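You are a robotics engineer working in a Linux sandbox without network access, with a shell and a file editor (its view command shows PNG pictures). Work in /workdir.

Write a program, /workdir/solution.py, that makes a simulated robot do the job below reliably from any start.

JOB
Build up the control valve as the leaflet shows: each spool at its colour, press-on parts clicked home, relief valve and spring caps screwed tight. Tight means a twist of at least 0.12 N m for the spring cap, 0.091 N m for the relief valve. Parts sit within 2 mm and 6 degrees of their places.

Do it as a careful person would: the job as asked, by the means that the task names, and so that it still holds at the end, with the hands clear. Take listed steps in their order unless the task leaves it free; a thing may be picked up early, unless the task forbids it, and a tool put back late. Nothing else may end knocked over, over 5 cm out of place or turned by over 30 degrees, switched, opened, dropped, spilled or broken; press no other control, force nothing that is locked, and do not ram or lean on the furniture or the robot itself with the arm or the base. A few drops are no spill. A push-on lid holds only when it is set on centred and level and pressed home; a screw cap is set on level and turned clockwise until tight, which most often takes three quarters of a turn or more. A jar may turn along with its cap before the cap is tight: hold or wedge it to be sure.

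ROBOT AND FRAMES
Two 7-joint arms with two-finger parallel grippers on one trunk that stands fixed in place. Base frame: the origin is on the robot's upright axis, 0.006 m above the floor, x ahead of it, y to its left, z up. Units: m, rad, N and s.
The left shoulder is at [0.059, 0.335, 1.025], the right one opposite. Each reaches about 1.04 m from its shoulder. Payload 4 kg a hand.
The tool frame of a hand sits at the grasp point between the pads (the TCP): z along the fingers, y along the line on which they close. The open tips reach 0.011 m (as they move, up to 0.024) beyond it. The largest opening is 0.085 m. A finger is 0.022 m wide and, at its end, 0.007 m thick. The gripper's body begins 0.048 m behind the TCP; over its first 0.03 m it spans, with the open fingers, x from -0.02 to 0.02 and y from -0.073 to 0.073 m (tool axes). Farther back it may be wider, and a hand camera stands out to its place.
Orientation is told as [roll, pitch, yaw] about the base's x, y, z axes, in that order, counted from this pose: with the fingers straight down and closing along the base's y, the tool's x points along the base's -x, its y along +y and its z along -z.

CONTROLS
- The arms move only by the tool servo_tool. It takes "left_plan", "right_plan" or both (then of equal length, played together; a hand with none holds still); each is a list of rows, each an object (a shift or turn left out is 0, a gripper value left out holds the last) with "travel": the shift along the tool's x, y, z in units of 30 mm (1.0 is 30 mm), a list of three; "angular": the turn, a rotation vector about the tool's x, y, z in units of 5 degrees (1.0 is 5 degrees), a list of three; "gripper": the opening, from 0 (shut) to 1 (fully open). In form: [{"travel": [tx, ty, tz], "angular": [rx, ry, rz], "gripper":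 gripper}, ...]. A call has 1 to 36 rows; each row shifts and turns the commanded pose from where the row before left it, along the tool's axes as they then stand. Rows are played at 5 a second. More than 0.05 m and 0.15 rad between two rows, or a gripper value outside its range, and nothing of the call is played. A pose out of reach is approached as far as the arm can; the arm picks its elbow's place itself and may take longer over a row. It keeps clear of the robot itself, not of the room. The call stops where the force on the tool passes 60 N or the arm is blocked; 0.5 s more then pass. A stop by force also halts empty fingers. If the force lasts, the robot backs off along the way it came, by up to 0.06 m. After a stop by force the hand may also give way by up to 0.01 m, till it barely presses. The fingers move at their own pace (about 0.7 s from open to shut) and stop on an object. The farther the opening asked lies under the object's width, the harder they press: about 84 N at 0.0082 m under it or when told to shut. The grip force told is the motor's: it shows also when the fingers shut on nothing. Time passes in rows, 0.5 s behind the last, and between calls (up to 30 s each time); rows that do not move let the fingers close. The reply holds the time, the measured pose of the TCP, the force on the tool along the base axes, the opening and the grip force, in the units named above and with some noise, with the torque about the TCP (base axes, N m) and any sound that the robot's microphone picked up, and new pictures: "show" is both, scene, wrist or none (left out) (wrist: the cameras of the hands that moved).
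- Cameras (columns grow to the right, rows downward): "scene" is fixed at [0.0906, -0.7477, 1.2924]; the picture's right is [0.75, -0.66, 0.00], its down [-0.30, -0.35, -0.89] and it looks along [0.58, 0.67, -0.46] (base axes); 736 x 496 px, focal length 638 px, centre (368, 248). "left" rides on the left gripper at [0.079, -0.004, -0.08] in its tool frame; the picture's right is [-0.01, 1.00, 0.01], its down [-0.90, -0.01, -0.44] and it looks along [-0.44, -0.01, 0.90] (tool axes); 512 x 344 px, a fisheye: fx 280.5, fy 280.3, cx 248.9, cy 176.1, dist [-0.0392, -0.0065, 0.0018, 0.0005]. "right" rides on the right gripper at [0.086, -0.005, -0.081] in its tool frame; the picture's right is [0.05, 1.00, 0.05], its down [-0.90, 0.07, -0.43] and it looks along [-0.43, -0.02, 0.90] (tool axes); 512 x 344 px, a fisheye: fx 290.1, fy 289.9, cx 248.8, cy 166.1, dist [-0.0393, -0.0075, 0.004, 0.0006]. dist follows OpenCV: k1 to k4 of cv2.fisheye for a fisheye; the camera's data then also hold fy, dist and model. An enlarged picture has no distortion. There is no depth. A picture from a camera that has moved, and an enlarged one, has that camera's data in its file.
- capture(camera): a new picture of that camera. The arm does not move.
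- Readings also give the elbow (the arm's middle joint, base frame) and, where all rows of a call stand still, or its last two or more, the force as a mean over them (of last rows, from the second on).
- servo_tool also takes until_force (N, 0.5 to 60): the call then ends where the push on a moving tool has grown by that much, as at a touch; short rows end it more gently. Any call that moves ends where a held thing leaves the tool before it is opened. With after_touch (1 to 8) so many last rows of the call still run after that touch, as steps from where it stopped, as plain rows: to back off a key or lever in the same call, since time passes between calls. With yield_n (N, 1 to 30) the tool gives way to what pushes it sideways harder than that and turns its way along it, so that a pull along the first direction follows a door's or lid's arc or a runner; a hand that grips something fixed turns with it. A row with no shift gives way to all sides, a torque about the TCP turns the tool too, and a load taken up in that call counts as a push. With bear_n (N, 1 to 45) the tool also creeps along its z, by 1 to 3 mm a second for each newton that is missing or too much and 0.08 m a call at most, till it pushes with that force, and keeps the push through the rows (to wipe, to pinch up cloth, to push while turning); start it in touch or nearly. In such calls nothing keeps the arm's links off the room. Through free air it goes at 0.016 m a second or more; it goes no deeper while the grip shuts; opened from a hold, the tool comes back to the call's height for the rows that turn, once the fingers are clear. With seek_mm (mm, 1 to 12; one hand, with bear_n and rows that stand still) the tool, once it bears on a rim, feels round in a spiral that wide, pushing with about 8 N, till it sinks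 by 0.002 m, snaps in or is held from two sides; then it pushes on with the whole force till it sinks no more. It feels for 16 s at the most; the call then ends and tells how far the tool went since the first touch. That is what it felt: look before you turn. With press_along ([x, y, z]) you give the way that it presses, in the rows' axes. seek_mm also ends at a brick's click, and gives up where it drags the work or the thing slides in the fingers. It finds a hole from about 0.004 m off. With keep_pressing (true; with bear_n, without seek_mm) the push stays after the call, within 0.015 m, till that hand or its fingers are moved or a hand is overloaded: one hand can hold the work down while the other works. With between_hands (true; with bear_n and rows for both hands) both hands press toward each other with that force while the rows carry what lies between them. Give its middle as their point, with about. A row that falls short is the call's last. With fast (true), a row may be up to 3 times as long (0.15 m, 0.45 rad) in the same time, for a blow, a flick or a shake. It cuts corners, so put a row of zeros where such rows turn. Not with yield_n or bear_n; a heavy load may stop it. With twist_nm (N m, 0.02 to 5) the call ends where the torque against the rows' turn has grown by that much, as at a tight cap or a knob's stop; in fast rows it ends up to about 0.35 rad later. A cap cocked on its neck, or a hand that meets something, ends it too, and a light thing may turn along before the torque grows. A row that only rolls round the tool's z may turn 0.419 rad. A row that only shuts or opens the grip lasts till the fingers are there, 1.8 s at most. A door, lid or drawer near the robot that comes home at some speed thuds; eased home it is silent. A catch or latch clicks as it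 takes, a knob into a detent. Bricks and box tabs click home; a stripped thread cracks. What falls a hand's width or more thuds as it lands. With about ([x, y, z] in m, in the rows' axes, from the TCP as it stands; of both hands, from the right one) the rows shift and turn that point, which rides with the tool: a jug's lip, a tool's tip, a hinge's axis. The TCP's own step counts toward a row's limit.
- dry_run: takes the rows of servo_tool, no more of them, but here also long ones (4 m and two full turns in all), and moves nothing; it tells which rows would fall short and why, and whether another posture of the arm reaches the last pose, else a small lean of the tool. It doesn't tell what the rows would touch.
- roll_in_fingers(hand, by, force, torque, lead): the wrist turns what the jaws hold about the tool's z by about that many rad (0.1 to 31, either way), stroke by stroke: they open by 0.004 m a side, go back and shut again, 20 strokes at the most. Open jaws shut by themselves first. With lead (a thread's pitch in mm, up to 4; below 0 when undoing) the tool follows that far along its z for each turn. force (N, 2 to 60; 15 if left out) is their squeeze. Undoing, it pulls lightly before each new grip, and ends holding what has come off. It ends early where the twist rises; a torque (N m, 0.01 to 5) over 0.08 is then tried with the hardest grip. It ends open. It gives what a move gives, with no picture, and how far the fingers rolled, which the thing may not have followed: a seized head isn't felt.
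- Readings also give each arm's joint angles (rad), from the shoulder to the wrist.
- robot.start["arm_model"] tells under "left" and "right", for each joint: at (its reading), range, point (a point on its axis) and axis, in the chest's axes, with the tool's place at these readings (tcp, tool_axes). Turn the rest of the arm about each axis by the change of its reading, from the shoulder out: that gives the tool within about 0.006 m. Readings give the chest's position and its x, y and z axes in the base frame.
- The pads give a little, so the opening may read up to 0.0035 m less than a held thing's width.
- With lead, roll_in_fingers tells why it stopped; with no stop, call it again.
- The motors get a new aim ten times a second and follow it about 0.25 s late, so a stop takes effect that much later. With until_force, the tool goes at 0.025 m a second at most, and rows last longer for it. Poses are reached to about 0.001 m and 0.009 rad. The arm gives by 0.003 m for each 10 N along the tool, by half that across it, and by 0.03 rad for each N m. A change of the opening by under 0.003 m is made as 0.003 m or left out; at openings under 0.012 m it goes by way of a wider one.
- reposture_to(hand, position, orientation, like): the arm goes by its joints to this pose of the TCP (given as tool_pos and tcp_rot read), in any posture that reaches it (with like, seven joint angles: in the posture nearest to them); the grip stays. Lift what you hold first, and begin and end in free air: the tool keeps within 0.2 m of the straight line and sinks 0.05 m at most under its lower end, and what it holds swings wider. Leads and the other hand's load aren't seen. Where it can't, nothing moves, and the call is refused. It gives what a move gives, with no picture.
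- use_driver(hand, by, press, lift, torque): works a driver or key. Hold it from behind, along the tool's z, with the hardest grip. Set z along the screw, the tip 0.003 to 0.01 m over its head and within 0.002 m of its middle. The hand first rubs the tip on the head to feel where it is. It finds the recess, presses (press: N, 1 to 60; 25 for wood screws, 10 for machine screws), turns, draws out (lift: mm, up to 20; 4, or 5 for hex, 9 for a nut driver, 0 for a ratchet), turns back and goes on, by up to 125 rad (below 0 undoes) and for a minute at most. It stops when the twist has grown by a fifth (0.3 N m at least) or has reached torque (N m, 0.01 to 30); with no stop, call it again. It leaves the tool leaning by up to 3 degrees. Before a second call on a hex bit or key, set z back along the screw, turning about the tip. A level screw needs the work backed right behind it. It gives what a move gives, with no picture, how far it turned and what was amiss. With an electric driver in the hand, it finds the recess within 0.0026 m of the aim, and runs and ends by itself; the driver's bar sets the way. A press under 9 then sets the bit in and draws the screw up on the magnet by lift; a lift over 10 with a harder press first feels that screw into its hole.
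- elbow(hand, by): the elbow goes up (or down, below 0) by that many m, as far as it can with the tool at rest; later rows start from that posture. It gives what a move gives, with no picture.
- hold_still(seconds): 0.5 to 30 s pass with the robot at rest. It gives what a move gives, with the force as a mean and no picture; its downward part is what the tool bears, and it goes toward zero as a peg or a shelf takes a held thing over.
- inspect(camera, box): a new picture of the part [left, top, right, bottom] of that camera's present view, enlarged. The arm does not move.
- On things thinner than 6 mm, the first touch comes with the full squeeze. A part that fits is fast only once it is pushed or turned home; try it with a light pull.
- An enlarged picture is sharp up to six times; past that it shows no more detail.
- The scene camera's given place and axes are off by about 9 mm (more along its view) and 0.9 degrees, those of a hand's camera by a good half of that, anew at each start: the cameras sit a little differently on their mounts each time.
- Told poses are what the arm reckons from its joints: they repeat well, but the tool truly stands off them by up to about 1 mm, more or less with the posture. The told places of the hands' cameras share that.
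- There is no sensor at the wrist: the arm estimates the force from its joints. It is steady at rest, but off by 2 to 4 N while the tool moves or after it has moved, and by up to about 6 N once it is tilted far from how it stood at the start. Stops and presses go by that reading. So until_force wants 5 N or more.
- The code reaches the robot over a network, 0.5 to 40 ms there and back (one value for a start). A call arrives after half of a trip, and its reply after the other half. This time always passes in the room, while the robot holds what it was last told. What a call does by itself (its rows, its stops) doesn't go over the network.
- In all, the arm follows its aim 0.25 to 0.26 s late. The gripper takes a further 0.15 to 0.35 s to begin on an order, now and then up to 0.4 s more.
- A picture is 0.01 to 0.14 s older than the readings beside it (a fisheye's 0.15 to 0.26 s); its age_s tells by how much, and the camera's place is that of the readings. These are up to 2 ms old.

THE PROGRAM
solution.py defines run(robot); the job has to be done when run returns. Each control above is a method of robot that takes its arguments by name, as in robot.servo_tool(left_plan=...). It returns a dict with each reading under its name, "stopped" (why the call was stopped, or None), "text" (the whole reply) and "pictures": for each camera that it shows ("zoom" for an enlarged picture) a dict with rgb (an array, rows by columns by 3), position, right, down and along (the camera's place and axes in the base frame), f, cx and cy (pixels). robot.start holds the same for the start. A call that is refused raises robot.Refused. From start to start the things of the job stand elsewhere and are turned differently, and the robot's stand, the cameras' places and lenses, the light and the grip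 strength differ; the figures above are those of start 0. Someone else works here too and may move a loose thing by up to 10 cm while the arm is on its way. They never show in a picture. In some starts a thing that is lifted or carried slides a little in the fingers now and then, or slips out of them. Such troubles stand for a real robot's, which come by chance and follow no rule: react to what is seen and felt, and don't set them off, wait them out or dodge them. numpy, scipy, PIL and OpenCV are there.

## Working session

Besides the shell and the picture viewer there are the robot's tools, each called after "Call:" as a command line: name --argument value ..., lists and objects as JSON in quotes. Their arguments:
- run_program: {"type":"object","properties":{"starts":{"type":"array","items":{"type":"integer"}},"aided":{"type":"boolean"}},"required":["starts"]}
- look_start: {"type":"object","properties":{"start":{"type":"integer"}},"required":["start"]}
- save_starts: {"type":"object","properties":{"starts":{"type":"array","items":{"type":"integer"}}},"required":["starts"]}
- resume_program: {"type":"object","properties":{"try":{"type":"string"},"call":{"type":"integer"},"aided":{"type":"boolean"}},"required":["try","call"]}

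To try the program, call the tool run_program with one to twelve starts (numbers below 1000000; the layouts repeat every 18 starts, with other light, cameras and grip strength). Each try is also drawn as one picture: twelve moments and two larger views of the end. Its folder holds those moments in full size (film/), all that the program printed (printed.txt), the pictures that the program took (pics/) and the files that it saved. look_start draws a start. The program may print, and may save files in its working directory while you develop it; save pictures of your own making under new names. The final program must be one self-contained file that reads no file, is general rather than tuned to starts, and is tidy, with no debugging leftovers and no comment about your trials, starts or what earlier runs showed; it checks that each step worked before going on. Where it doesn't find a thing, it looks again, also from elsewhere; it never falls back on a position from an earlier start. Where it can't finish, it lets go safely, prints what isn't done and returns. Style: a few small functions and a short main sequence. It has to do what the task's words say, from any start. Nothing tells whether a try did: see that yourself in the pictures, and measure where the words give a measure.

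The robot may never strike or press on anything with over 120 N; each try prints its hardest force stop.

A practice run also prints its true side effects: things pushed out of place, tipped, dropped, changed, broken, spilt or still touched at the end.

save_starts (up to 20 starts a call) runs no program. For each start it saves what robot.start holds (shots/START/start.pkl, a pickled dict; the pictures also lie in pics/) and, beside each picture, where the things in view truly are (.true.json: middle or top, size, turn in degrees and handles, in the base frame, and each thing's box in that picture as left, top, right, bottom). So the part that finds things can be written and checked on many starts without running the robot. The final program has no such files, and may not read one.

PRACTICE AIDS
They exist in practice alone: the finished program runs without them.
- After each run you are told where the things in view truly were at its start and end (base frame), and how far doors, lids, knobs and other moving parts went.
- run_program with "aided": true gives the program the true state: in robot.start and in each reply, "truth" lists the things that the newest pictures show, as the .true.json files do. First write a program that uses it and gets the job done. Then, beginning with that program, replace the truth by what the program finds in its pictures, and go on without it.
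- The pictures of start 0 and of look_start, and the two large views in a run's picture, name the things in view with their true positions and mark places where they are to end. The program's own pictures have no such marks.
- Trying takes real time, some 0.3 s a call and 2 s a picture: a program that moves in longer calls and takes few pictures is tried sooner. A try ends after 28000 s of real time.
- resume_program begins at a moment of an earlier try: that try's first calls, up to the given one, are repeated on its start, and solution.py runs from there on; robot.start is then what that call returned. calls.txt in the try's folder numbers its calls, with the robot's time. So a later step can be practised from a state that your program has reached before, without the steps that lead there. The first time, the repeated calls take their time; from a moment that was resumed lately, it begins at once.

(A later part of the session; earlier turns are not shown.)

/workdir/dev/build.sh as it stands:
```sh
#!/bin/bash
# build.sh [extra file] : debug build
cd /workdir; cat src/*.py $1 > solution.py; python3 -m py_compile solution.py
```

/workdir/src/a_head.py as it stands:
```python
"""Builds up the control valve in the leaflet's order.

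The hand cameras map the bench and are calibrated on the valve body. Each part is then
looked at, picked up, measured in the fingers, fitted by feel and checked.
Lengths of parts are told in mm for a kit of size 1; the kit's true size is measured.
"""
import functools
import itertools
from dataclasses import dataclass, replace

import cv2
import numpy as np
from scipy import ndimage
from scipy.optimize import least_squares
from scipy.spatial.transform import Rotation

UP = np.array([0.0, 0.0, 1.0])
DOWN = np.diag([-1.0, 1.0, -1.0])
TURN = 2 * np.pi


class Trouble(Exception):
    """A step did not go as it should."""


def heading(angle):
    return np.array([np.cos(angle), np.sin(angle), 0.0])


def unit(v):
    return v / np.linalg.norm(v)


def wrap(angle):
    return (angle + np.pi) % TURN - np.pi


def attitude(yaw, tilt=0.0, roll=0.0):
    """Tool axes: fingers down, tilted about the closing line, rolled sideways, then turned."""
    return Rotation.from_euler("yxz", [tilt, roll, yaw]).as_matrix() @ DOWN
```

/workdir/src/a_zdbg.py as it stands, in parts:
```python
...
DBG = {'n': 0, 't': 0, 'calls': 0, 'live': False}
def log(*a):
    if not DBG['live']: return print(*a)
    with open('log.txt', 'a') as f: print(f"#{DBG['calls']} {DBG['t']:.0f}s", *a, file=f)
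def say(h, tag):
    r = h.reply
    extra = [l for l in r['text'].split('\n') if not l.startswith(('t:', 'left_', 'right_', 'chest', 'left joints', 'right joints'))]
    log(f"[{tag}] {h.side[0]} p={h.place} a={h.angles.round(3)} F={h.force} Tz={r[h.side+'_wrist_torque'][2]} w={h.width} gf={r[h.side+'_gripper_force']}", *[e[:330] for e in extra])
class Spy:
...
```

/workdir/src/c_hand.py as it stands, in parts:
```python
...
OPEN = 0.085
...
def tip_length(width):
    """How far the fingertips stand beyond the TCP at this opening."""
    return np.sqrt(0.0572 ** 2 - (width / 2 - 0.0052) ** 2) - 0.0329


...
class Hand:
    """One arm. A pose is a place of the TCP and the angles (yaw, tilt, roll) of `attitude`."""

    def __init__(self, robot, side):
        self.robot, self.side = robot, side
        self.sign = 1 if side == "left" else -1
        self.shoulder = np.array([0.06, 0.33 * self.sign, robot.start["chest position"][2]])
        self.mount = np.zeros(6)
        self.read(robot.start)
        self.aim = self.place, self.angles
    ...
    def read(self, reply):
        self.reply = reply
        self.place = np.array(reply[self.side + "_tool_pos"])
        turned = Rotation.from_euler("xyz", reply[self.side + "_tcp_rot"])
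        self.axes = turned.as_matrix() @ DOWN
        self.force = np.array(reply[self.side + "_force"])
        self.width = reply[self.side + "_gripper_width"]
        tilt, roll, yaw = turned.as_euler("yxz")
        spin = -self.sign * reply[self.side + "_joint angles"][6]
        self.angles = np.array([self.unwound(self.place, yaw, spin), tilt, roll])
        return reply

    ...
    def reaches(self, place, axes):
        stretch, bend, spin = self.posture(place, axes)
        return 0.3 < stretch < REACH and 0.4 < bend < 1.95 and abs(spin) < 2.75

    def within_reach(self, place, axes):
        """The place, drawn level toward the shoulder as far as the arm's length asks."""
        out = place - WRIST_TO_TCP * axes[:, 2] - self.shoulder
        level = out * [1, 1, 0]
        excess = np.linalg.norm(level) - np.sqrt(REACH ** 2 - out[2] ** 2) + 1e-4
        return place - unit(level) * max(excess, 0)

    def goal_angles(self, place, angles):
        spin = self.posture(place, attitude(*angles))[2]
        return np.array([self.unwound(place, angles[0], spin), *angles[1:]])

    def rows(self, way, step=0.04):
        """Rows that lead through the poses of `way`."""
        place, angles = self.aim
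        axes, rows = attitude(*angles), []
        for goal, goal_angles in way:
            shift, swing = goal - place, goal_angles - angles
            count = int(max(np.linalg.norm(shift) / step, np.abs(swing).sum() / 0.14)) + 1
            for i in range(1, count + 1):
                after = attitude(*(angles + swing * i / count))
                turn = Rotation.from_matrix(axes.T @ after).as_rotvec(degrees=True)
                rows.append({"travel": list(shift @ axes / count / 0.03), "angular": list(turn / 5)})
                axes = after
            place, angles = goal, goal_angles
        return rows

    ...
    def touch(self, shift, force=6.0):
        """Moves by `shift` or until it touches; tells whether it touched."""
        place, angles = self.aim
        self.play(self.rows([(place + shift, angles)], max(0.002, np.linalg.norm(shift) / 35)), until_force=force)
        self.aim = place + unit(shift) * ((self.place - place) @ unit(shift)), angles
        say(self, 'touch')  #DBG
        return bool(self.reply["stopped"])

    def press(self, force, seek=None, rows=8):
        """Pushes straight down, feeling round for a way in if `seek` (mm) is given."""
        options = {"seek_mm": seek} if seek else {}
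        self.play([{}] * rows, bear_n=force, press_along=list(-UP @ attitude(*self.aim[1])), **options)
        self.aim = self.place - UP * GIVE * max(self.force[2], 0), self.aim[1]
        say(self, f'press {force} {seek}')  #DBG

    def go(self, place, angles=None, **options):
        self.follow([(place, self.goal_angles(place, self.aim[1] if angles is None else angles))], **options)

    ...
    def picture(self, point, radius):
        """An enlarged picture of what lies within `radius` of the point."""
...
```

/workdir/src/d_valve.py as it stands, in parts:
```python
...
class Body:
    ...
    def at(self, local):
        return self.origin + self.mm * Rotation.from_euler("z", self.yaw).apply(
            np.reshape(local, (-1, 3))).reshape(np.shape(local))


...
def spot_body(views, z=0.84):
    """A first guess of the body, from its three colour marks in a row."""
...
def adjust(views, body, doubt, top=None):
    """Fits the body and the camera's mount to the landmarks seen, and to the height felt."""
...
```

```bash
cd /workdir && cat tmp/e1.py tmp/xlib.py tmp/e7.py tmp/e9.py tmp/t8.py; cat dev/film.py dev/log.sh dev/mont.py; ls runs
```

```text
def run(robot):
    robot=Spy(robot)
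    hands=[Hand(robot,s) for s in ('right','left')]
    def park(h): h.go(h.shoulder+[0.3,0.27*h.sign,0.03],(h.sign*1.6,0,0))
    for h in hands:
        h.read(robot.reposture_to(hand=h.side,position=list(h.shoulder+[0.3,0.27*h.sign,0.03]),orientation=[0,0,1.6*h.sign],like=[-0.73,0.15,0,1.6,0,1.4,2.27])); h.aim=h.place,h.angles
    views=[]
    for h in hands:
        for x,y,yaw in ((0.56,0.42,0.7),(0.56,0.06,0.05),(0.62,0.08,3.1),(0.65,0.42,3.1)):
            h.go(h.within_reach(np.array([x,h.sign*y,1.05]),DOWN),(h.sign*yaw,0,0),settle=True)
            views.append(h.picture((0,-0.62),0.8))
        park(h)
    guess=spot_body(views); log(guess)
    out={}
    for h in hands:
        vs=[]; target=guess.at([-20,29,0]); d=target-h.shoulder; az=np.arctan2(d[1],d[0])
        for spin,height in ((2.2,0.08),(1.1,0.2),(0,0.08),(-1.1,0.2),(-2.2,0.12)):
            yaw=az+np.pi-h.sign*spin
            h.go(h.within_reach(target+0.04*heading(yaw)+height*UP,DOWN),(yaw,0,0),settle=True)
            vs.append(h.picture((0,-0.42),0.62))
        body=guess
        for doubt in (15,6,3): body,h.mount=adjust(vs,body,doubt)
        spot=min((body.at([-30,29,0]),body.at([-28,126,0])),key=lambda p:np.linalg.norm(p-h.shoulder))
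        h.go(h.within_reach(spot+0.09*UP,DOWN),(body.yaw+h.sign*np.pi/2,0,0),width=0)
        h.go(spot+0.045*UP,settle=True)
        h.touch(-0.035*UP)
        top=h.place[2]-tip_length(0)
        h.go(h.within_reach(spot+0.12*UP,DOWN),width=0.085)
        body,h.mount=adjust(vs,body,3,top)
        out[h.side]=(body.origin,body.yaw,body.mm,h.mount)
        for P in (body.at(BORES[1 if h.sign<0 else 0]),body.at(RELIEF_PORT if h.sign>0 else PORTS[1])):
            h.go(h.within_reach(P+0.085*UP,DOWN),settle=True); h.picture((0,0.02),0.16)
        T=[t for t in robot.start['truth'] if np.linalg.norm((t['centre']-h.shoulder)[:2])<0.72 and t['centre'][1]*h.sign>0]
        seen=set()
        for t in T:
            if t['name'] in seen: continue
            seen.add(t['name'])
            P=np.array(t['centre']); d=P-h.shoulder; yaw=np.arctan2(d[1],d[0])+h.sign*0.7
            p=P-0.02*heading(yaw); p[2]=0.93
            h.go(h.within_reach(p,DOWN),(yaw,0,0),settle=True); h.picture((0,-0.05 if P[2]<0.78 else 0.06),0.25 if P[2]>0.78 else 0.15); log(t['name'])
        park(h)
    pickle.dump(out,open('cal.pkl','wb'))

CAL={4:{'right':([0.58041,-0.03083,0.84594],-0.11478,0.0010813,[-0.00710315,-0.00440136,0.00636703,-0.00377459,-0.00331271,-0.00078533]),
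        'left':([0.57936,-0.03013,0.84553],-0.11712,0.0010837,[0.00101348,0.00368744,-0.00185171,0.00315572,0.00092596,0.00054993])},
     0:{'right':([0.66364507,-0.07774893,0.83044057],0.07426,0.0009204,[-3.47291215e-03,-1.37886292e-03,4.87700681e-03,-2.01589998e-05,5.45773514e-03,7.64805874e-04]),
        'left':([0.66314349,-0.07860487,0.83213887],0.0610,0.0009268,[0.00271044,0.00255353,0.00513964,0.00439783,-0.00846984,-0.00640813])}}
def setup(robot,start,first=True):
    robot=Spy(robot)
    hands=[Hand(robot,s) for s in ('right','left')]
    for h in hands:
        c=CAL[start][h.side]; h.body=Body(np.array(c[0]),c[1],c[2]); h.mount=np.array(c[3])
        if first:
            h.read(robot.reposture_to(hand=h.side,position=list(h.shoulder+[0.3,0.27*h.sign,0.03]),orientation=[0,0,1.6*h.sign],like=[-0.73,0.15,0,1.6,0,1.4,2.27])); h.aim=h.place,h.angles
    return robot,*hands
def park(h):
    up(h,1.0); h.go(h.shoulder+[0.3,0.27*h.sign,0.03],(h.sign*1.6,0,0))
def up(h,z,**k): h.go(h.within_reach(np.array([*h.aim[0][:2],z]),attitude(*h.aim[1])),**k)
def over(h,P,ang,z,**k): h.go(h.within_reach(np.array([P[0],P[1],z]),attitude(*ang)),ang,**k)
def pick(h,xy,ztip,yaw,w,z=0.95,squeeze=None):
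    over(h,xy,(yaw,0,0),z,width=w+0.02)
    h.go(np.array([*xy,ztip+tip_length(w)+0.03]))
    h.go(np.array([*xy,ztip+tip_length(w)]),settle=True,step=0.015)
    h.grip(0 if squeeze is None else w-squeeze); say(h,'gripped')
    up(h,z,settle=True); say(h,'lifted'); h.picture((0.03,0.22),0.25)
def tr(name): 
    for t in DBG.get('truth',[]):
        if name in t['name']: log('   T',t['name'],t['centre'],t['foot_top_z'],t['tilt'],t['yaw'])
def sayall(h,tag):
    say(h,tag); log(h.reply['text'].split('chest axes')[-1][60:], {k:v for k,v in h.reply.items() if not k.startswith(('left','right','chest','text','pict','truth'))})
def tr(name,z=0.79):
    T=[t for t in DBG.get('truth',[]) if name in t['name'] and t['centre'][2]>z]
    for t in T: log('   T',t['name'],t['centre'],t['foot_top_z'],t['tilt'],t['yaw'])
def run(robot):
    robot,R,L=setup(robot,4,False); T=0.732; mm=0.001082
    h=L; yaw=h.body.yaw+h.sign*np.pi/2
    for xy,bore,off in (((0.586,0.248),0,0.0025),((0.562,0.417),2,0)):
        pick(h,xy,T+12*mm,0.5,18.5*mm,z=0.97,squeeze=0.003)
        P=h.body.at(BORES[bore]+[0,0,50.2])+[off,0,0]; zg=12*mm+tip_length(18*mm)
        over(h,P,(yaw,0,0),0.97); h.go(P+(zg+0.004)*UP,settle=True); say(h,'above'); h.picture((0.03,0.2),0.25); tr('centring')
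        log('zero at',P[2]+zg)
        h.touch(-0.048*UP); tr('centring')
        if h.place[2]>P[2]+zg-0.005: h.press(8,seek=4); h.touch(-0.04*UP)
        scene_zoom('pressed',P,0.05); tr('centring')
        h.grip(0.035); up(h,0.96,settle=True);  h.picture((0.03,0.05),0.25); tr('centring')
    park(L)
    h=R; yaw=h.body.yaw+h.sign*np.pi/2
    for xy,bore,off in (((0.467,-0.035),0,0.002),((0.396,-0.322),2,0)):
        pick(h,xy,T+3*mm,-0.2 if bore==0 else yaw,20*mm,z=0.97)
        P=h.body.at(BORES[bore]+[0,0,50.2])+[0,off,0]; zg=3*mm+tip_length(20*mm)
        over(h,P,(yaw,0,0),0.97); h.go(P+(zg+0.004)*UP,settle=True); say(h,'above'); h.picture((0.03,0.2),0.25); tr('retainer')
        log('zero at',P[2]+zg)
        h.touch(-0.02*UP); tr('retainer')
        if h.place[2]>P[2]+zg-0.004: h.press(8,seek=4); h.touch(-0.02*UP)
        scene_zoom('pressed',P,0.05); tr('retainer')
        h.grip(0.035); h.go(P+0.032*UP,settle=True);  h.picture((0.03,0.15),0.25); tr('retainer')
        h.grip(0); h.touch(-0.02*UP)
        for f in (15,25,35,45):
            if 'heard' in h.reply: break
            h.press(f)
        scene_zoom('pressed',P,0.05); tr('retainer')
        up(h,0.97)
    # cap
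    C=np.array([0.704,-0.218,0.752]); a=-heading(np.radians(82)); yaw=np.radians(262); t=np.radians(55)
    over(h,C,(yaw,0,0),0.95,width=0.07,settle=True); h.picture((0.03,-0.1),0.35)
    A=attitude(yaw,t); G=C+0.008*a-A[:,2]*0.008
    h.go(G+0.08*UP,(yaw,t,0)); h.go(G,settle=True,step=0.015); h.grip(0); say(h,'cap')
    up(h,0.85,settle=True); h.picture((0.03,0.25),0.35)
    S=np.array([0.5,-0.3,T+30.5*mm]); t2=t-np.pi/2; B=attitude(yaw,t2); G=S+0.008*UP-B[:,2]*0.008
    h.go(G+0.08*UP,(yaw,t2,0)); h.go(G+0.006*UP,settle=True); h.touch(-0.015*UP); scene_zoom('stood',S,0.12); tr('spring cap',0)
    h.grip(0.07); up(h,0.87); h.picture((0.03,0.0),0.35); tr('spring cap',0)
    yaw=h.body.yaw+h.sign*np.pi/2
    pick(h,S[:2],T+40*mm,yaw,37*mm,z=1.0)
    P=h.body.at(BORES[2]+[0,0,8.5]); zg=40*mm+tip_length(37*mm)
    over(h,P,(yaw,0,0),1.0,settle=True); h.picture((0.03,0.1),0.35); h.go(P+(zg+0.012)*UP,settle=True,step=0.015); say(h,'above'); h.picture((0.03,0.1),0.35); tr('spring cap')
    log('zero at',P[2]+zg)
    h.touch(-0.03*UP); scene_zoom('on',P+0.03*UP,0.06); tr('spring cap')
    for i in range(2):
        h.read(robot.roll_in_fingers(hand=h.side,by=30,force=20,torque=0.2,lead=1.6)); say(h,'roll'); scene_zoom('rolled',P+0.03*UP,0.06); tr('spring cap')
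        if h.reply['stopped']: break
    h.aim=h.place,h.angles
    up(h,0.98,settle=True);h.picture((0.03,0.0),0.35)
def tr(name,z=0.79):
    T=[t for t in DBG.get('truth',[]) if name in t['name'] and t['centre'][2]>z]
    for t in T: log('   T',t['name'],t['centre'],t['foot_top_z'],t['tilt'],t['yaw'])
def run(robot):
    robot,R,L=setup(robot,4,False); T=0.732; mm=0.001082
    h=R; w=h.width; P=h.place.copy()
    def turn(yaw,z,step=0.4):
        p,a=h.aim; ga=np.array([yaw,0,0]); gp=np.array([*P[:2],z]); n=int(abs(yaw-a[0])/step)+1
        rows=[]
        if abs(a[1:]).max()>0: rows+=h.rows([(np.array([*P[:2],p[2]]),np.array([a[0],0,0]))])
        rows+=[{'angular':[0,0,np.degrees((a[0]-yaw)/n)/5],'travel':[0,0,(p[2]-z)/n/0.03]}]*n
        h.aim=gp,ga
        return rows
    g=lambda x:[{'gripper':x/OPEN}]
    def show(tag):
        say(h,tag); robot.capture(camera='right'); tr('spring cap')
        if h.reply['stopped']: log(h.reply['stopped'].replace(';',',')); h.aim=h.place,h.angles
    def torq(tag):
        a=[robot.hold_still(seconds=2)['right_wrist_torque'][2] for i in range(4)]; log(tag,a)
    z=P[2]; tot=0
    for i in range(7):
        h.play(g(w+0.006)+turn(5.7,z)+g(w-0.003)); say(h,'back')
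        if i in (0,5): torq('free')
        h.play(turn(1.7,z-4/TURN*1.5*mm,0.4 if i<5 else 0.1),twist_nm=0.35); tot+=5.7-h.angles[0]; z=P[2]-tot/TURN*1.5*mm; show(f'fwd {tot:.2f}')
        if i in (0,5,6): torq('after')
    for i in range(8):
        h.play(turn(h.aim[1][0]-0.1,z,0.06)+[{}]*2); show('creep')
    torq('light')
    h.grip(0)
    for i in range(10):
        h.play(turn(h.aim[1][0]-0.1,z,0.06)+[{}]*2); show('creep')
    torq('hard')
    h.grip(w+0.006); show('open'); torq('open')
exec(open('/workdir/dev/lib.py').read())
def box(v,im,pts,col):
    px=v.pixels(pts)
    for i in range(8):
        for b in (1,2,4):
            if not i&b: cv2.line(im,tuple(np.int32(px[i]*2+.5)),tuple(np.int32(px[i|b]*2+.5)),col,1,cv2.LINE_AA)
ims=[]
for st,rel,far in ((0,(0.72,0.202),(0.699,0.339)),(4,(0.668,0.173),(0.673,0.335))):
    V=old_survey(st); c=load(f'/workdir/runs/011_start{st}/cal.pkl')
    for i in (1,5,6,7):
        v=V[i]; b=Body(*c[v.side][:3]); rel,far=np.array(rel),np.array(far); d=far-rel
        rack=Body(np.array([*(rel+far)/2,b.origin[2]-105*b.mm]),np.arctan2(d[1],d[0]),b.mm)
        im=cv2.resize(v.rgb[...,::-1],None,fx=2,fy=2,interpolation=cv2.INTER_CUBIC)
        box(v,im,b.at(corners([(-50,24),(-87,143),(-105,0)])),(0,255,0))
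        box(v,im,b.at(corners([(-62,36),(-110,166),(-105,-98)])),(255,0,255))
        box(v,im,rack.at(corners([(-100,100),(-20,20),(0,66)])),(255,0,0))
        c0=np.int32(v.pixels(b.at([0,30,-50]) if i==1 else (b.at([0,60,-50])+rack.at([0,0,30]))/2 if i<7 else rack.at([0,0,30]))*2)
        c0=np.clip(c0,300,724); ims.append(im[c0[1]-300:c0[1]+300,c0[0]-300:c0[0]+300])
    print(np.linalg.norm(d)/3/b.mm)
mont([ims[i] for i in (0,2,3,4,6,7)],'/workdir/tmp/m.png',3,520,520)
import sys,glob; sys.path.insert(0,'/workdir/dev')
from mont import mont
d=sys.argv[1].rstrip('/')+'/'
lo=int(sys.argv[2]) if len(sys.argv)>2 else 0; hi=int(sys.argv[3]) if len(sys.argv)>3 else 9999
cols=int(sys.argv[4]) if len(sys.argv)>4 else 5
fs=sorted([f for f in glob.glob(d+'[cs][0-9]*.png') if lo<=int(f.split('/')[-1][1:5])<=hi],key=lambda f:f.split('/')[-1][1:])
mont(fs,'/workdir/tmp/m.png',cols,1500//cols,1500//cols); print(len(fs))
#!/bin/bash
sed -e 's/stopped in row \([0-9]*\) ([a-z]* hand): /STOP\1 /; s/; the commanded pose.*//; s/the force on the tool changed by as much as was asked/force/; s/the [a-z]* tool went since the first touch/went/' $1/log.txt | cut -c1-${2:-260}
import sys,cv2,numpy as np
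def mont(files,out,cols=2,w=736,h=496):
    ims=[]
    for f in files:
        im=cv2.imread(f) if isinstance(f,str) else f
        k=min(w/im.shape[1],h/im.shape[0]); im=cv2.resize(im,None,fx=k,fy=k,interpolation=cv2.INTER_AREA if k<1 else cv2.INTER_CUBIC)[:h,:w]
        c=np.zeros((h,w,3),np.uint8); c[:im.shape[0],:im.shape[1]]=im
        if isinstance(f,str): cv2.putText(c,'/'.join(f.split('/')[-2:])[:-4],(4,14),0,0.45,(0,255,255),1)
        ims.append(c)
    while len(ims)%cols: ims.append(np.zeros((h,w,3),np.uint8))
    cv2.imwrite(out,np.vstack([np.hstack(ims[i:i+cols]) for i in range(0,len(ims),cols)]))
if __name__=='__main__':
    cols=int(sys.argv[1]); w=1472//cols if cols>1 else 736
    mont(sys.argv[2:],'/workdir/tmp/m.png',cols,w,int(w*496/736))
002_start0
004_start0
005_start0
005_start13
006_start0
006_start13
007_start1
007_start3
007_start4
007_start5
007_start7
007_start9
008_start0
008_start4
009_start4
010_start4
011_start0
011_start4
012_start4
013_start4
014_start4
015_start4
016_start4
017_start4
018_start4
019_start4
```

View /workdir/start0/pics/000_scene.png

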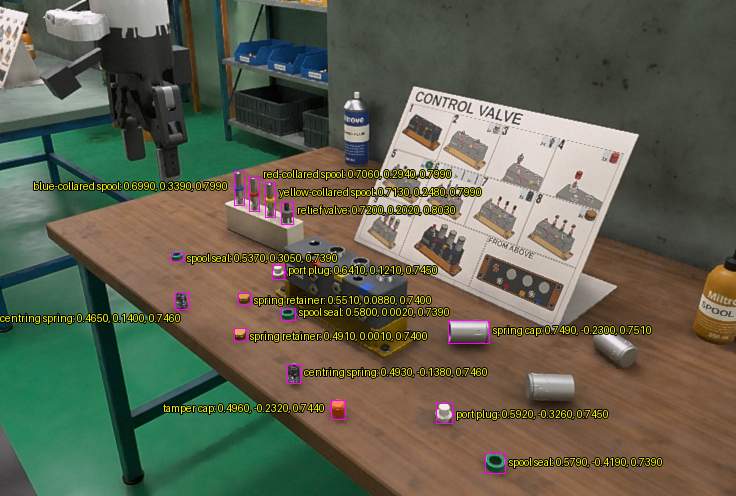

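```bash
cd /workdir && python3 - <<'EOF'
import re
s=open('src/a_head.py').read()
i=s.index('def attitude')
s=s[:i]+'''def tilted(yaw, tilt=0.0):
    """A hand's angles: its yaw and a level rotation vector, here one about the closing line."""
    return np.array([yaw, -tilt * np.sin(yaw), tilt * np.cos(yaw)])


def attitude(angles):
    """The tool's axes at these angles."""
    return cv2.Rodrigues(np.r_[angles[1:], 0])[0] @ cv2.Rodrigues(angles[0] * UP)[0] @ DOWN


'''
open('src/a_head.py','w').write(s)
s=open('src/c_hand.py').read()
s=s.replace('attitude(*(angles + swing * i / count))','attitude(angles + swing * i / count)').replace('attitude(*angles)','attitude(angles)').replace('attitude(*self.aim[1])','attitude(self.aim[1])')
s=s.replace('''        tilt, roll, yaw = turned.as_euler("yxz")
''','''        swing = np.cross(self.axes[:, 2], UP) / np.sinc(np.arccos(min(-self.axes[2, 2], 1)) / np.pi)
        yaw = (Rotation.from_rotvec(-swing) * turned).as_rotvec()[2]
''').replace('yaw, spin), tilt, roll])','yaw, spin), *swing[:2]])')
s=s.replace('and the angles (yaw, tilt, roll) of `attitude`','and the angles that `attitude` takes')
s=s.replace('0.4 < bend < 1.95','0.2 < bend < 1.95')
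open('src/c_hand.py','w').write(s)
EOF
cat > tmp/f1.py <<'EOF'
def run(robot):
    robot=Spy(robot)
    hands=[Hand(robot,s) for s in ('right','left')]
    def park(h): h.go(h.shoulder+[0.3,0.27*h.sign,0.03],tilted(h.sign*1.6))
    for h in hands:
        h.read(robot.reposture_to(hand=h.side,position=list(h.shoulder+[0.3,0.27*h.sign,0.03]),orientation=[0,0,1.6*h.sign],like=[-0.73,0.15,0,1.6,0,1.4,2.27])); h.aim=h.place,h.angles
    def overlook(h,x,y,z=0.74):
        P=np.array([x,y,z]); d=P-h.shoulder; a=tilted(np.arctan2(d[1],d[0])+np.pi,0.3)
        h.go(h.within_reach(P+0.45*UP-attitude(a)@h.camera_place,attitude(a)),a,settle=True,width=OPEN); say(h,'over')
        return h.picture(P,0.3)
    guess=spot_body([overlook(hands[0],0.55,-0.05)]); log(guess)
    out={}
    for h in hands:
        vs=[]; target=guess.at([-20,29,0]); d=target-h.shoulder; az=np.arctan2(d[1],d[0])
        for spin,height in ((2.2,0.08),(1.1,0.2),(0,0.08),(-1.1,0.2),(-2.2,0.12)):
            yaw=az+np.pi-h.sign*spin
            h.go(h.within_reach(target+0.04*heading(yaw)+height*UP,DOWN),tilted(yaw),settle=True)
            vs.append(h.picture(target,0.13))
        body=guess
        for doubt in (15,6,3): body,h.mount=adjust(vs,body,doubt)
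        spot=min((body.at([-30,29,0]),body.at([-28,126,0])),key=lambda p:np.linalg.norm(p-h.shoulder))
        h.go(h.within_reach(spot+0.09*UP,DOWN),tilted(body.yaw-h.sign*np.pi/2),width=0)
        h.go(spot+0.045*UP,settle=True)
        h.touch(-0.035*UP)
        top=h.place[2]-tip_length(0)
        h.go(h.within_reach(spot+0.12*UP,DOWN),width=0.085)
        body,h.mount=adjust(vs,body,3,top)
        out[h.side]=(body.origin,body.yaw,body.mm,h.mount,[])
        for x,y in ((0.45,0.08),(0.8,0.08),(0.8,0.42),(0.45,0.42)):
            overlook(h,x,y*h.sign); out[h.side][4].append(DBG['calls'])
        park(h)
    pickle.dump(out,open('cal.pkl','wb'))
EOF
dev/build.sh tmp/f1.py
```

```text
(no output)
```

Call:
run_program --starts '[2,6]' --aided true

```text
start 2: the program ran to its end; ended at 110 s after 53 calls; force stops 0; side effects: none; picture: runs/020_start2/film.png
truly, at the start (base frame, m): red-collared spool middle [0.564, 0.322, 0.805], turned -1.0 degrees; centring spring middle [0.516, -0.042, 0.746], turned 1.0 degrees; yellow-collared spool middle [0.561, 0.374, 0.805], turned -146.0 degrees; centring spring middle [0.758, 0.287, 0.746], turned 173.0 degrees; blue-collared spool middle [0.558, 0.425, 0.805], turned -99.0 degrees; centring spring middle [0.537, -0.178, 0.746], turned 89.0 degrees; port plug middle [0.438, 0.188, 0.744], turned 3.0 degrees; port plug middle [0.57, -0.193, 0.744], turned -103.0 degrees; relief valve middle [0.567, 0.271, 0.809], turned -148.0 degrees; tamper cap middle [0.667, 0.304, 0.743], turned -178.0 degrees; spool seal middle [0.498, 0.038, 0.738], turned -76.0 degrees; spool seal middle [0.68, -0.079, 0.738], turned 61.0 degrees; spool seal middle [0.557, -0.1, 0.738], turned 126.0 degrees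; spring retainer middle [0.755, -0.104, 0.739], turned 120.0 degrees; spring retainer middle [0.433, 0.377, 0.739], turned 153.0 degrees; spring retainer middle [0.483, 0.133, 0.739], turned -33.0 degrees
truly, at the end (base frame, m): red-collared spool middle [0.564, 0.322, 0.805], turned -1.0 degrees; centring spring middle [0.516, -0.042, 0.746], turned 1.0 degrees; yellow-collared spool middle [0.561, 0.374, 0.805], turned -146.0 degrees; centring spring middle [0.758, 0.287, 0.746], turned 173.0 degrees; blue-collared spool middle [0.558, 0.425, 0.805], turned -99.0 degrees; centring spring middle [0.537, -0.178, 0.746], turned 89.0 degrees; port plug middle [0.438, 0.188, 0.744], turned 3.0 degrees; port plug middle [0.57, -0.193, 0.744], turned -103.0 degrees; relief valve middle [0.567, 0.271, 0.809], turned -148.0 degrees; tamper cap middle [0.667, 0.304, 0.743], turned -178.0 degrees; spool seal middle [0.498, 0.038, 0.738], turned -76.0 degrees; spool seal middle [0.68, -0.079, 0.738], turned 61.0 degrees; spool seal middle [0.557, -0.1, 0.738], turned 126.0 degrees; spring retainer middle [0.755, -0.104, 0.739], turned 120.0 degrees; spring retainer middle [0.433, 0.377, 0.739], turned 153.0 degrees; spring retainer middle [0.483, 0.133, 0.739], turned -33.0 degrees

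start 6: the program ran to its end; ended at 93 s after 52 calls; force stops 0; side effects: none; picture: runs/020_start6/film.png
truly, at the start (base frame, m): blue-collared spool middle [0.691, 0.28, 0.799], turned -56.0 degrees; centring spring middle [0.501, -0.313, 0.744], turned -130.0 degrees; yellow-collared spool middle [0.616, 0.22, 0.799], turned -127.0 degrees; centring spring middle [0.458, -0.314, 0.744], turned 36.0 degrees; red-collared spool middle [0.654, 0.25, 0.799], turned 158.0 degrees; centring spring middle [0.556, -0.013, 0.744], turned 29.0 degrees; port plug middle [0.603, -0.452, 0.743], turned -19.0 degrees; port plug middle [0.6, 0.351, 0.743], turned 142.0 degrees; relief valve middle [0.578, 0.19, 0.803], turned 58.0 degrees; tamper cap middle [0.673, 0.38, 0.741], turned 45.0 degrees; spool seal middle [0.503, -0.055, 0.737], turned -58.0 degrees; spool seal middle [0.559, -0.158, 0.737], turned 152.0 degrees; spool seal middle [0.5, 0.07, 0.737], turned -17.0 degrees; spring retainer middle [0.451, -0.03, 0.738], turned 3.0 degrees; spring retainer middle [0.536, 0.381, 0.738], turned -10.0 degrees; spring retainer middle [0.847, 0.116, 0.738], turned -68.0 degrees
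truly, at the end (base frame, m): blue-collared spool middle [0.691, 0.28, 0.799], turned -56.0 degrees; centring spring middle [0.501, -0.313, 0.744], turned -130.0 degrees; yellow-collared spool middle [0.616, 0.22, 0.799], turned -127.0 degrees; centring spring middle [0.458, -0.314, 0.744], turned 36.0 degrees; red-collared spool middle [0.654, 0.25, 0.799], turned 158.0 degrees; centring spring middle [0.556, -0.013, 0.744], turned 29.0 degrees; port plug middle [0.603, -0.452, 0.743], turned -19.0 degrees; port plug middle [0.6, 0.351, 0.743], turned 142.0 degrees; relief valve middle [0.578, 0.19, 0.803], turned 58.0 degrees; tamper cap middle [0.673, 0.38, 0.741], turned 45.0 degrees; spool seal middle [0.503, -0.055, 0.737], turned -58.0 degrees; spool seal middle [0.559, -0.158, 0.737], turned 152.0 degrees; spool seal middle [0.5, 0.07, 0.737], turned -17.0 degrees; spring retainer middle [0.451, -0.03, 0.738], turned 3.0 degrees; spring retainer middle [0.536, 0.381, 0.738], turned -10.0 degrees; spring retainer middle [0.847, 0.116, 0.738], turned -68.0 degrees
```

```bash
cd /workdir && dev/log.sh runs/020_start2 200; dev/log.sh runs/020_start6 200; python3 dev/film.py runs/020_start6 0 999 5
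```

```text
#5 22s [over] r p=[ 0.5041 -0.0718  1.094 ] a=[ 3.665  0.151 -0.259] F=[-0.8 -0.7 -0.7] Tz=-0.21 w=0.0853 gf=0.0
#6 22s Body(origin=array([0.6182, 0.0483, 0.84  ]), yaw=np.float64(0.23297923907710288), mm=np.float64(0.0010454874438479687), colours=())
#7 28s [follow miss 2.8] r p=[0.6303 0.0606 0.9183] a=[ 5.988 -0.006 -0.001] F=[-0.7 -0.4 -1.3] Tz=0.0 w=0.0853 gf=0.1
#17 40s adjust 28 rms 7.84 max 49.43 [0.6125 0.0546 0.8422 0.2433 1.0332] [-5.3117  4.1776  1.9981 -4.4067  3.1183 10.7372]
#17 40s adjust 27 rms 0.47 max 2.07 [0.6123 0.0546 0.8426 0.2387 1.032 ] [-5.1849  4.3212  1.8167 -4.6628  5.4461  6.2873]
#17 40s adjust 28 rms 0.44 max 2.19 [0.6124 0.0547 0.843  0.2419 1.0312] [-5.4775  4.4963  1.7759 -4.9599  3.2316  9.158 ]
#20 48s [touch] r p=[0.5754 0.0765 0.8641] a=[ 1.81   0.    -0.002] F=[-1.3 -0.5 -0.8] Tz=0.12 w=0.0 gf=56.5 STOP17 force
#21 50s adjust 28 rms 0.53 max 2.1 [0.6124 0.0546 0.84   0.241  1.0344] [-5.4627  3.2718  3.4789 -4.1134  3.6636  8.276 ]
#22 54s [over] r p=[ 0.4038 -0.1043  1.095 ] a=[ 3.71   0.162 -0.257] F=[-1.8 -1.2 -2.4] Tz=-0.16 w=0.0848 gf=0.0
#24 58s [over] r p=[ 0.7411 -0.0958  1.0945] a=[ 3.465  0.097 -0.282] F=[ 0.  -0.1 -1.8] Tz=-0.02 w=0.0848 gf=0.1
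#26 60s [over] r p=[ 0.7485 -0.4097  1.0953] a=[ 3.023 -0.035 -0.296] F=[-0.6 -1.1 -0.7] Tz=-0.08 w=0.0848 gf=0.1
#28 63s [over] r p=[ 0.4004 -0.4041  1.0957] a=[ 2.912 -0.07  -0.289] F=[-0.4 -0.6 -1.5] Tz=0.05 w=0.0848 gf=0.0
#40 82s adjust 27 rms 0.48 max 1.36 [0.6127 0.0546 0.8497 0.2429 1.0342] [ 2.945   3.3962 -2.0176 -5.2744  1.7363  0.9562]
#40 82s adjust 29 rms 0.36 max 1.09 [0.6128 0.0548 0.851  0.2432 1.0303] [ 2.9928  3.8214 -2.1601 -5.9663  2.1475  0.9777]
#40 82s adjust 28 rms 0.41 max 1.07 [0.6128 0.0548 0.8499 0.2431 1.0318] [ 2.8643  3.4295 -1.564  -5.9604  1.5965  0.8345]
#43 90s [touch] l p=[0.5532 0.1746 0.8648] a=[4.951 0.002 0.   ] F=[-2.6 -0.6  1.9] Tz=-0.04 w=0.0 gf=60.1 STOP18 force
#44 92s adjust 29 rms 0.43 max 1.07 [0.6128 0.0547 0.8407 0.2433 1.0325] [ 2.3812 -0.7349  6.4136 -5.7311  1.5783  0.7132]
#45 97s [over] l p=[0.4025 0.1127 1.0918] a=[ 2.574 -0.16  -0.254] F=[-0.8  0.6 -0.4] Tz=0.0 w=0.0853 gf=0.1
#47 100s [over] l p=[0.7456 0.101  1.091 ] a=[ 2.814 -0.099 -0.281] F=[-2.1  1.3  0.4] Tz=-0.1 w=0.0853 gf=0.0
#49 103s [over] l p=[0.7424 0.4156 1.0907] a=[ 3.26   0.035 -0.293] F=[-1.  -1.3  0.4] Tz=0.02 w=0.0853 gf=0.1
#51 106s [over] l p=[0.3936 0.4085 1.0917] a=[ 3.368  0.069 -0.29 ] F=[-1.6 -0.2  0.3] Tz=-0.08 w=0.0853 gf=0.1
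#5 9s [over] r p=[ 0.5014 -0.0788  1.0909] a=[ 3.66   0.148 -0.255] F=[ 2.1 -1.9  1.3] Tz=0.22 w=0.0852 gf=0.1
#6 9s Body(origin=array([ 0.6426, -0.1112,  0.84  ]), yaw=np.float64(-0.055498505245714785), mm=np.float64(0.0009324701574475841), colours=())
#16 25s adjust 30 rms 0.34 max 0.88 [ 0.6442 -0.1111  0.8313 -0.0532  0.9552] [-1.1097 -0.5478 -0.0639  0.3608  4.2876 -1.5204]
#16 25s adjust 30 rms 0.45 max 1.47 [ 0.6441 -0.1112  0.8316 -0.0539  0.9565] [-1.1094 -0.245  -0.6985  0.4254  4.5674 -2.0578]
#16 25s adjust 30 rms 0.45 max 1.47 [ 0.6441 -0.1112  0.831  -0.0546  0.9567] [-1.0661 -0.6404 -0.2391  0.7694  4.6938 -2.3167]
#19 32s [touch] r p=[ 0.6168 -0.082   0.8561] a=[ 1.516 -0.    -0.002] F=[ 0.8 -0.7  1.9] Tz=0.0 w=0.0 gf=74.0 STOP14 force
#20 34s adjust 30 rms 0.38 max 1.02 [ 0.6441 -0.1111  0.832  -0.0543  0.9547] [-1.0343 -0.2509 -0.6349  0.6236  4.77   -1.8494]
#21 39s [over] r p=[ 0.4034 -0.112   1.0899] a=[ 3.707  0.165 -0.256] F=[ 1.2 -1.4  0.3] Tz=0.01 w=0.0848 gf=0.1
#23 42s [over] r p=[ 0.7458 -0.1001  1.0904] a=[ 3.466  0.096 -0.286] F=[ 0.8 -1.2  0.2] Tz=-0.05 w=0.0848 gf=0.0
#25 45s [over] r p=[ 0.7436 -0.4155  1.0906] a=[ 3.023 -0.032 -0.295] F=[0.6 1.2 2.1] Tz=0.03 w=0.0848 gf=0.1
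#27 48s [over] r p=[ 0.3947 -0.4089  1.0909] a=[ 2.916 -0.064 -0.291] F=[1.2 0.3 2.1] Tz=-0.01 w=0.0848 gf=0.0
#39 68s adjust 30 rms 0.42 max 1.48 [ 0.6443 -0.1114  0.8277 -0.0494  0.9591] [ 1.2899 -2.5949 -2.516   2.4244 -1.5527 -5.3015]
#39 68s adjust 30 rms 0.43 max 1.42 [ 0.6439 -0.1116  0.8278 -0.0551  0.9575] [ 1.3374 -2.5468 -2.3883  1.9607 -0.192  -9.3874]
#39 68s adjust 30 rms 0.44 max 1.44 [ 0.6439 -0.1116  0.8272 -0.0547  0.9577] [ 1.3947 -2.6946 -1.7874  1.4317 -0.2556 -9.09  ]
#42 74s [touch] l p=[0.6231 0.0105 0.8556] a=[ 4.656  0.003 -0.   ] F=[0.6 0.9 0.9] Tz=0.11 w=0.0 gf=72.0 STOP12 force
#43 75s adjust 30 rms 0.43 max 1.36 [ 0.6439 -0.1117  0.8315 -0.0557  0.9586] [  0.9866  -0.8095  -5.8696   1.5932   0.033  -10.0885]
#44 80s [over] l p=[0.4046 0.1056 1.094 ] a=[ 2.569 -0.161 -0.25 ] F=[ 0.2  1.3 -0.3] Tz=-0.09 w=0.0852 gf=0.2
#46 84s [over] l p=[0.742  0.0968 1.0932] a=[ 2.82  -0.098 -0.278] F=[ 0.3  0.  -0.3] Tz=-0.05 w=0.0852 gf=0.0
#48 86s [over] l p=[0.7492 0.4108 1.0937] a=[ 3.263  0.038 -0.298] F=[ 0.8 -0.4  0.2] Tz=0.05 w=0.0852 gf=0.0
#50 89s [over] l p=[0.4002 0.4055 1.0935] a=[ 3.365  0.065 -0.295] F=[0.4 0.4 1.1] Tz=0.01 w=0.0852 gf=0.0
19
```

View /workdir/tmp/m.png

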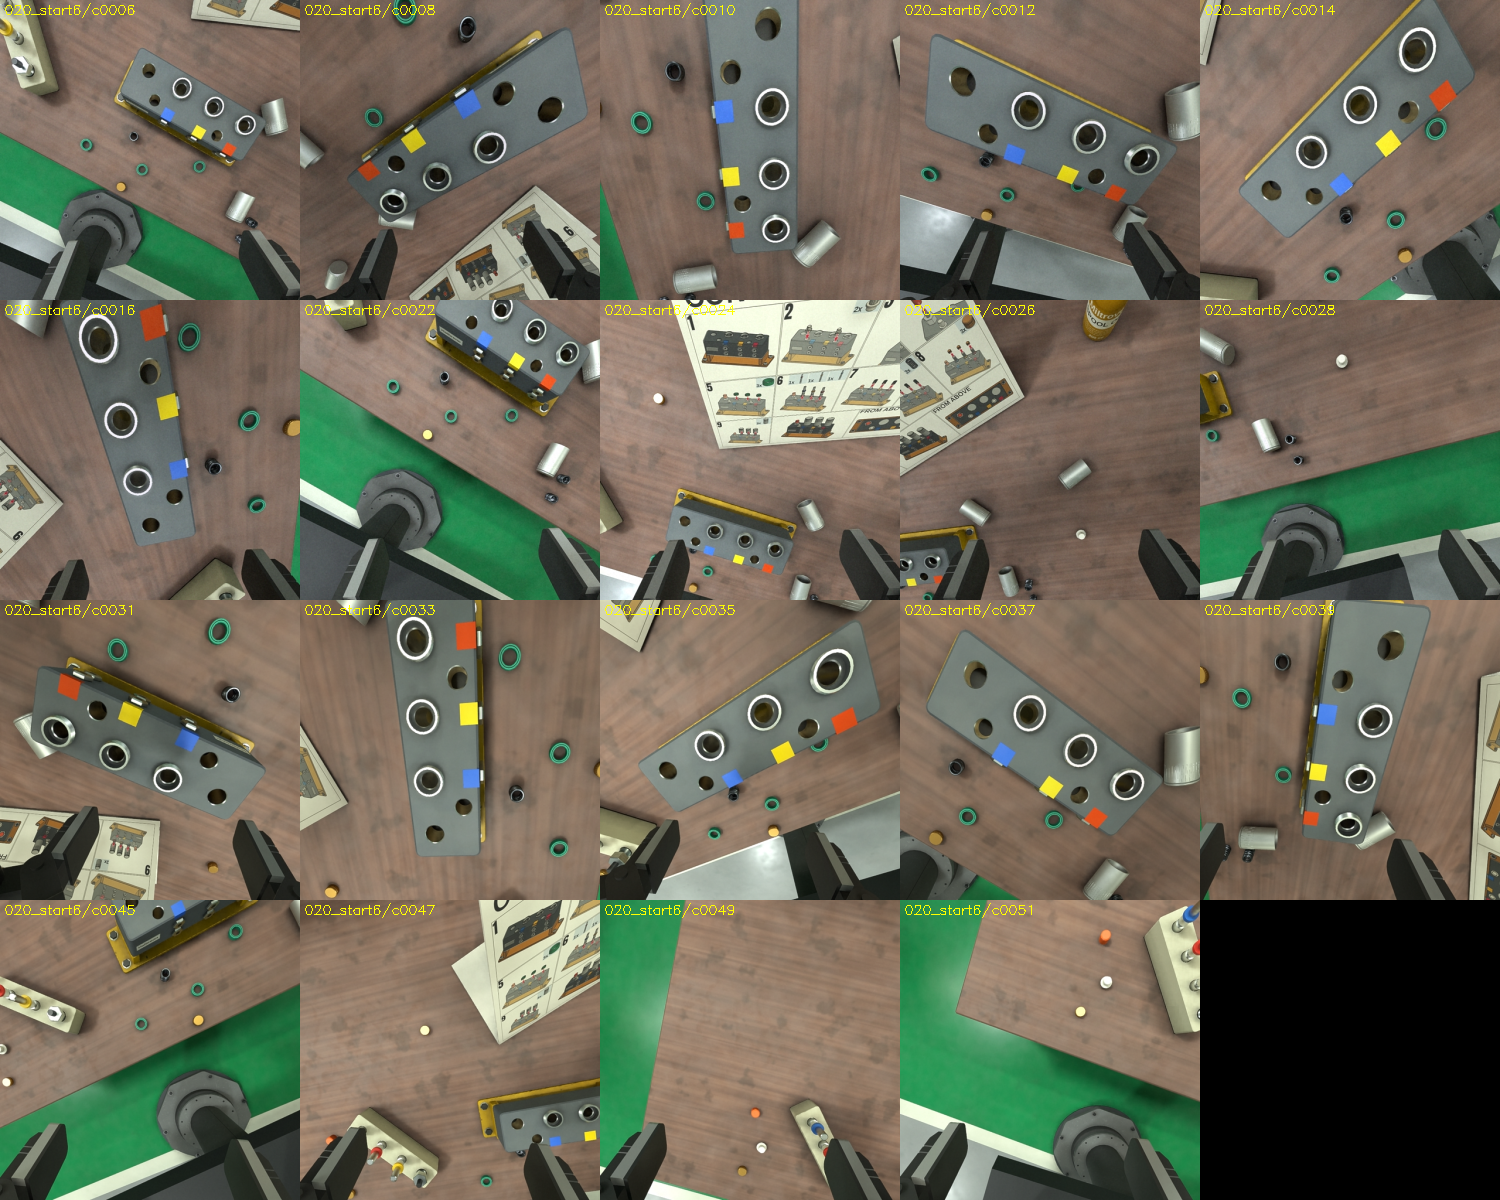

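```bash
cd /workdir && python3 - <<'EOF'
s=open('tmp/f1.py').read()
s=s.replace("for spin,height in ((2.2,0.08),(1.1,0.2),(0,0.08),(-1.1,0.2),(-2.2,0.12)):","for spin,aside,height in ((2.2,0,0.08),(1.1,-0.08,0.18),(0,0,0.08),(-1.1,0.08,0.18),(-2.2,0,0.12)):")
s=s.replace("target+0.04*heading(yaw)+height*UP","target+0.04*heading(yaw)+aside*heading(yaw-h.sign*np.pi/2)+height*UP")
s=s.replace("((0.45,0.08),(0.8,0.08),(0.8,0.42),(0.45,0.42))","((0.5,0.12),(0.77,0.12),(0.77,0.38),(0.5,0.38))")
s=s.replace("h.touch(-0.035*UP)","h.touch(-0.045*UP)").replace("; say(h,'over')","")
open('tmp/f1.py','w').write(s)
EOF
dev/build.sh tmp/f1.py
```

```text
(no output)
```

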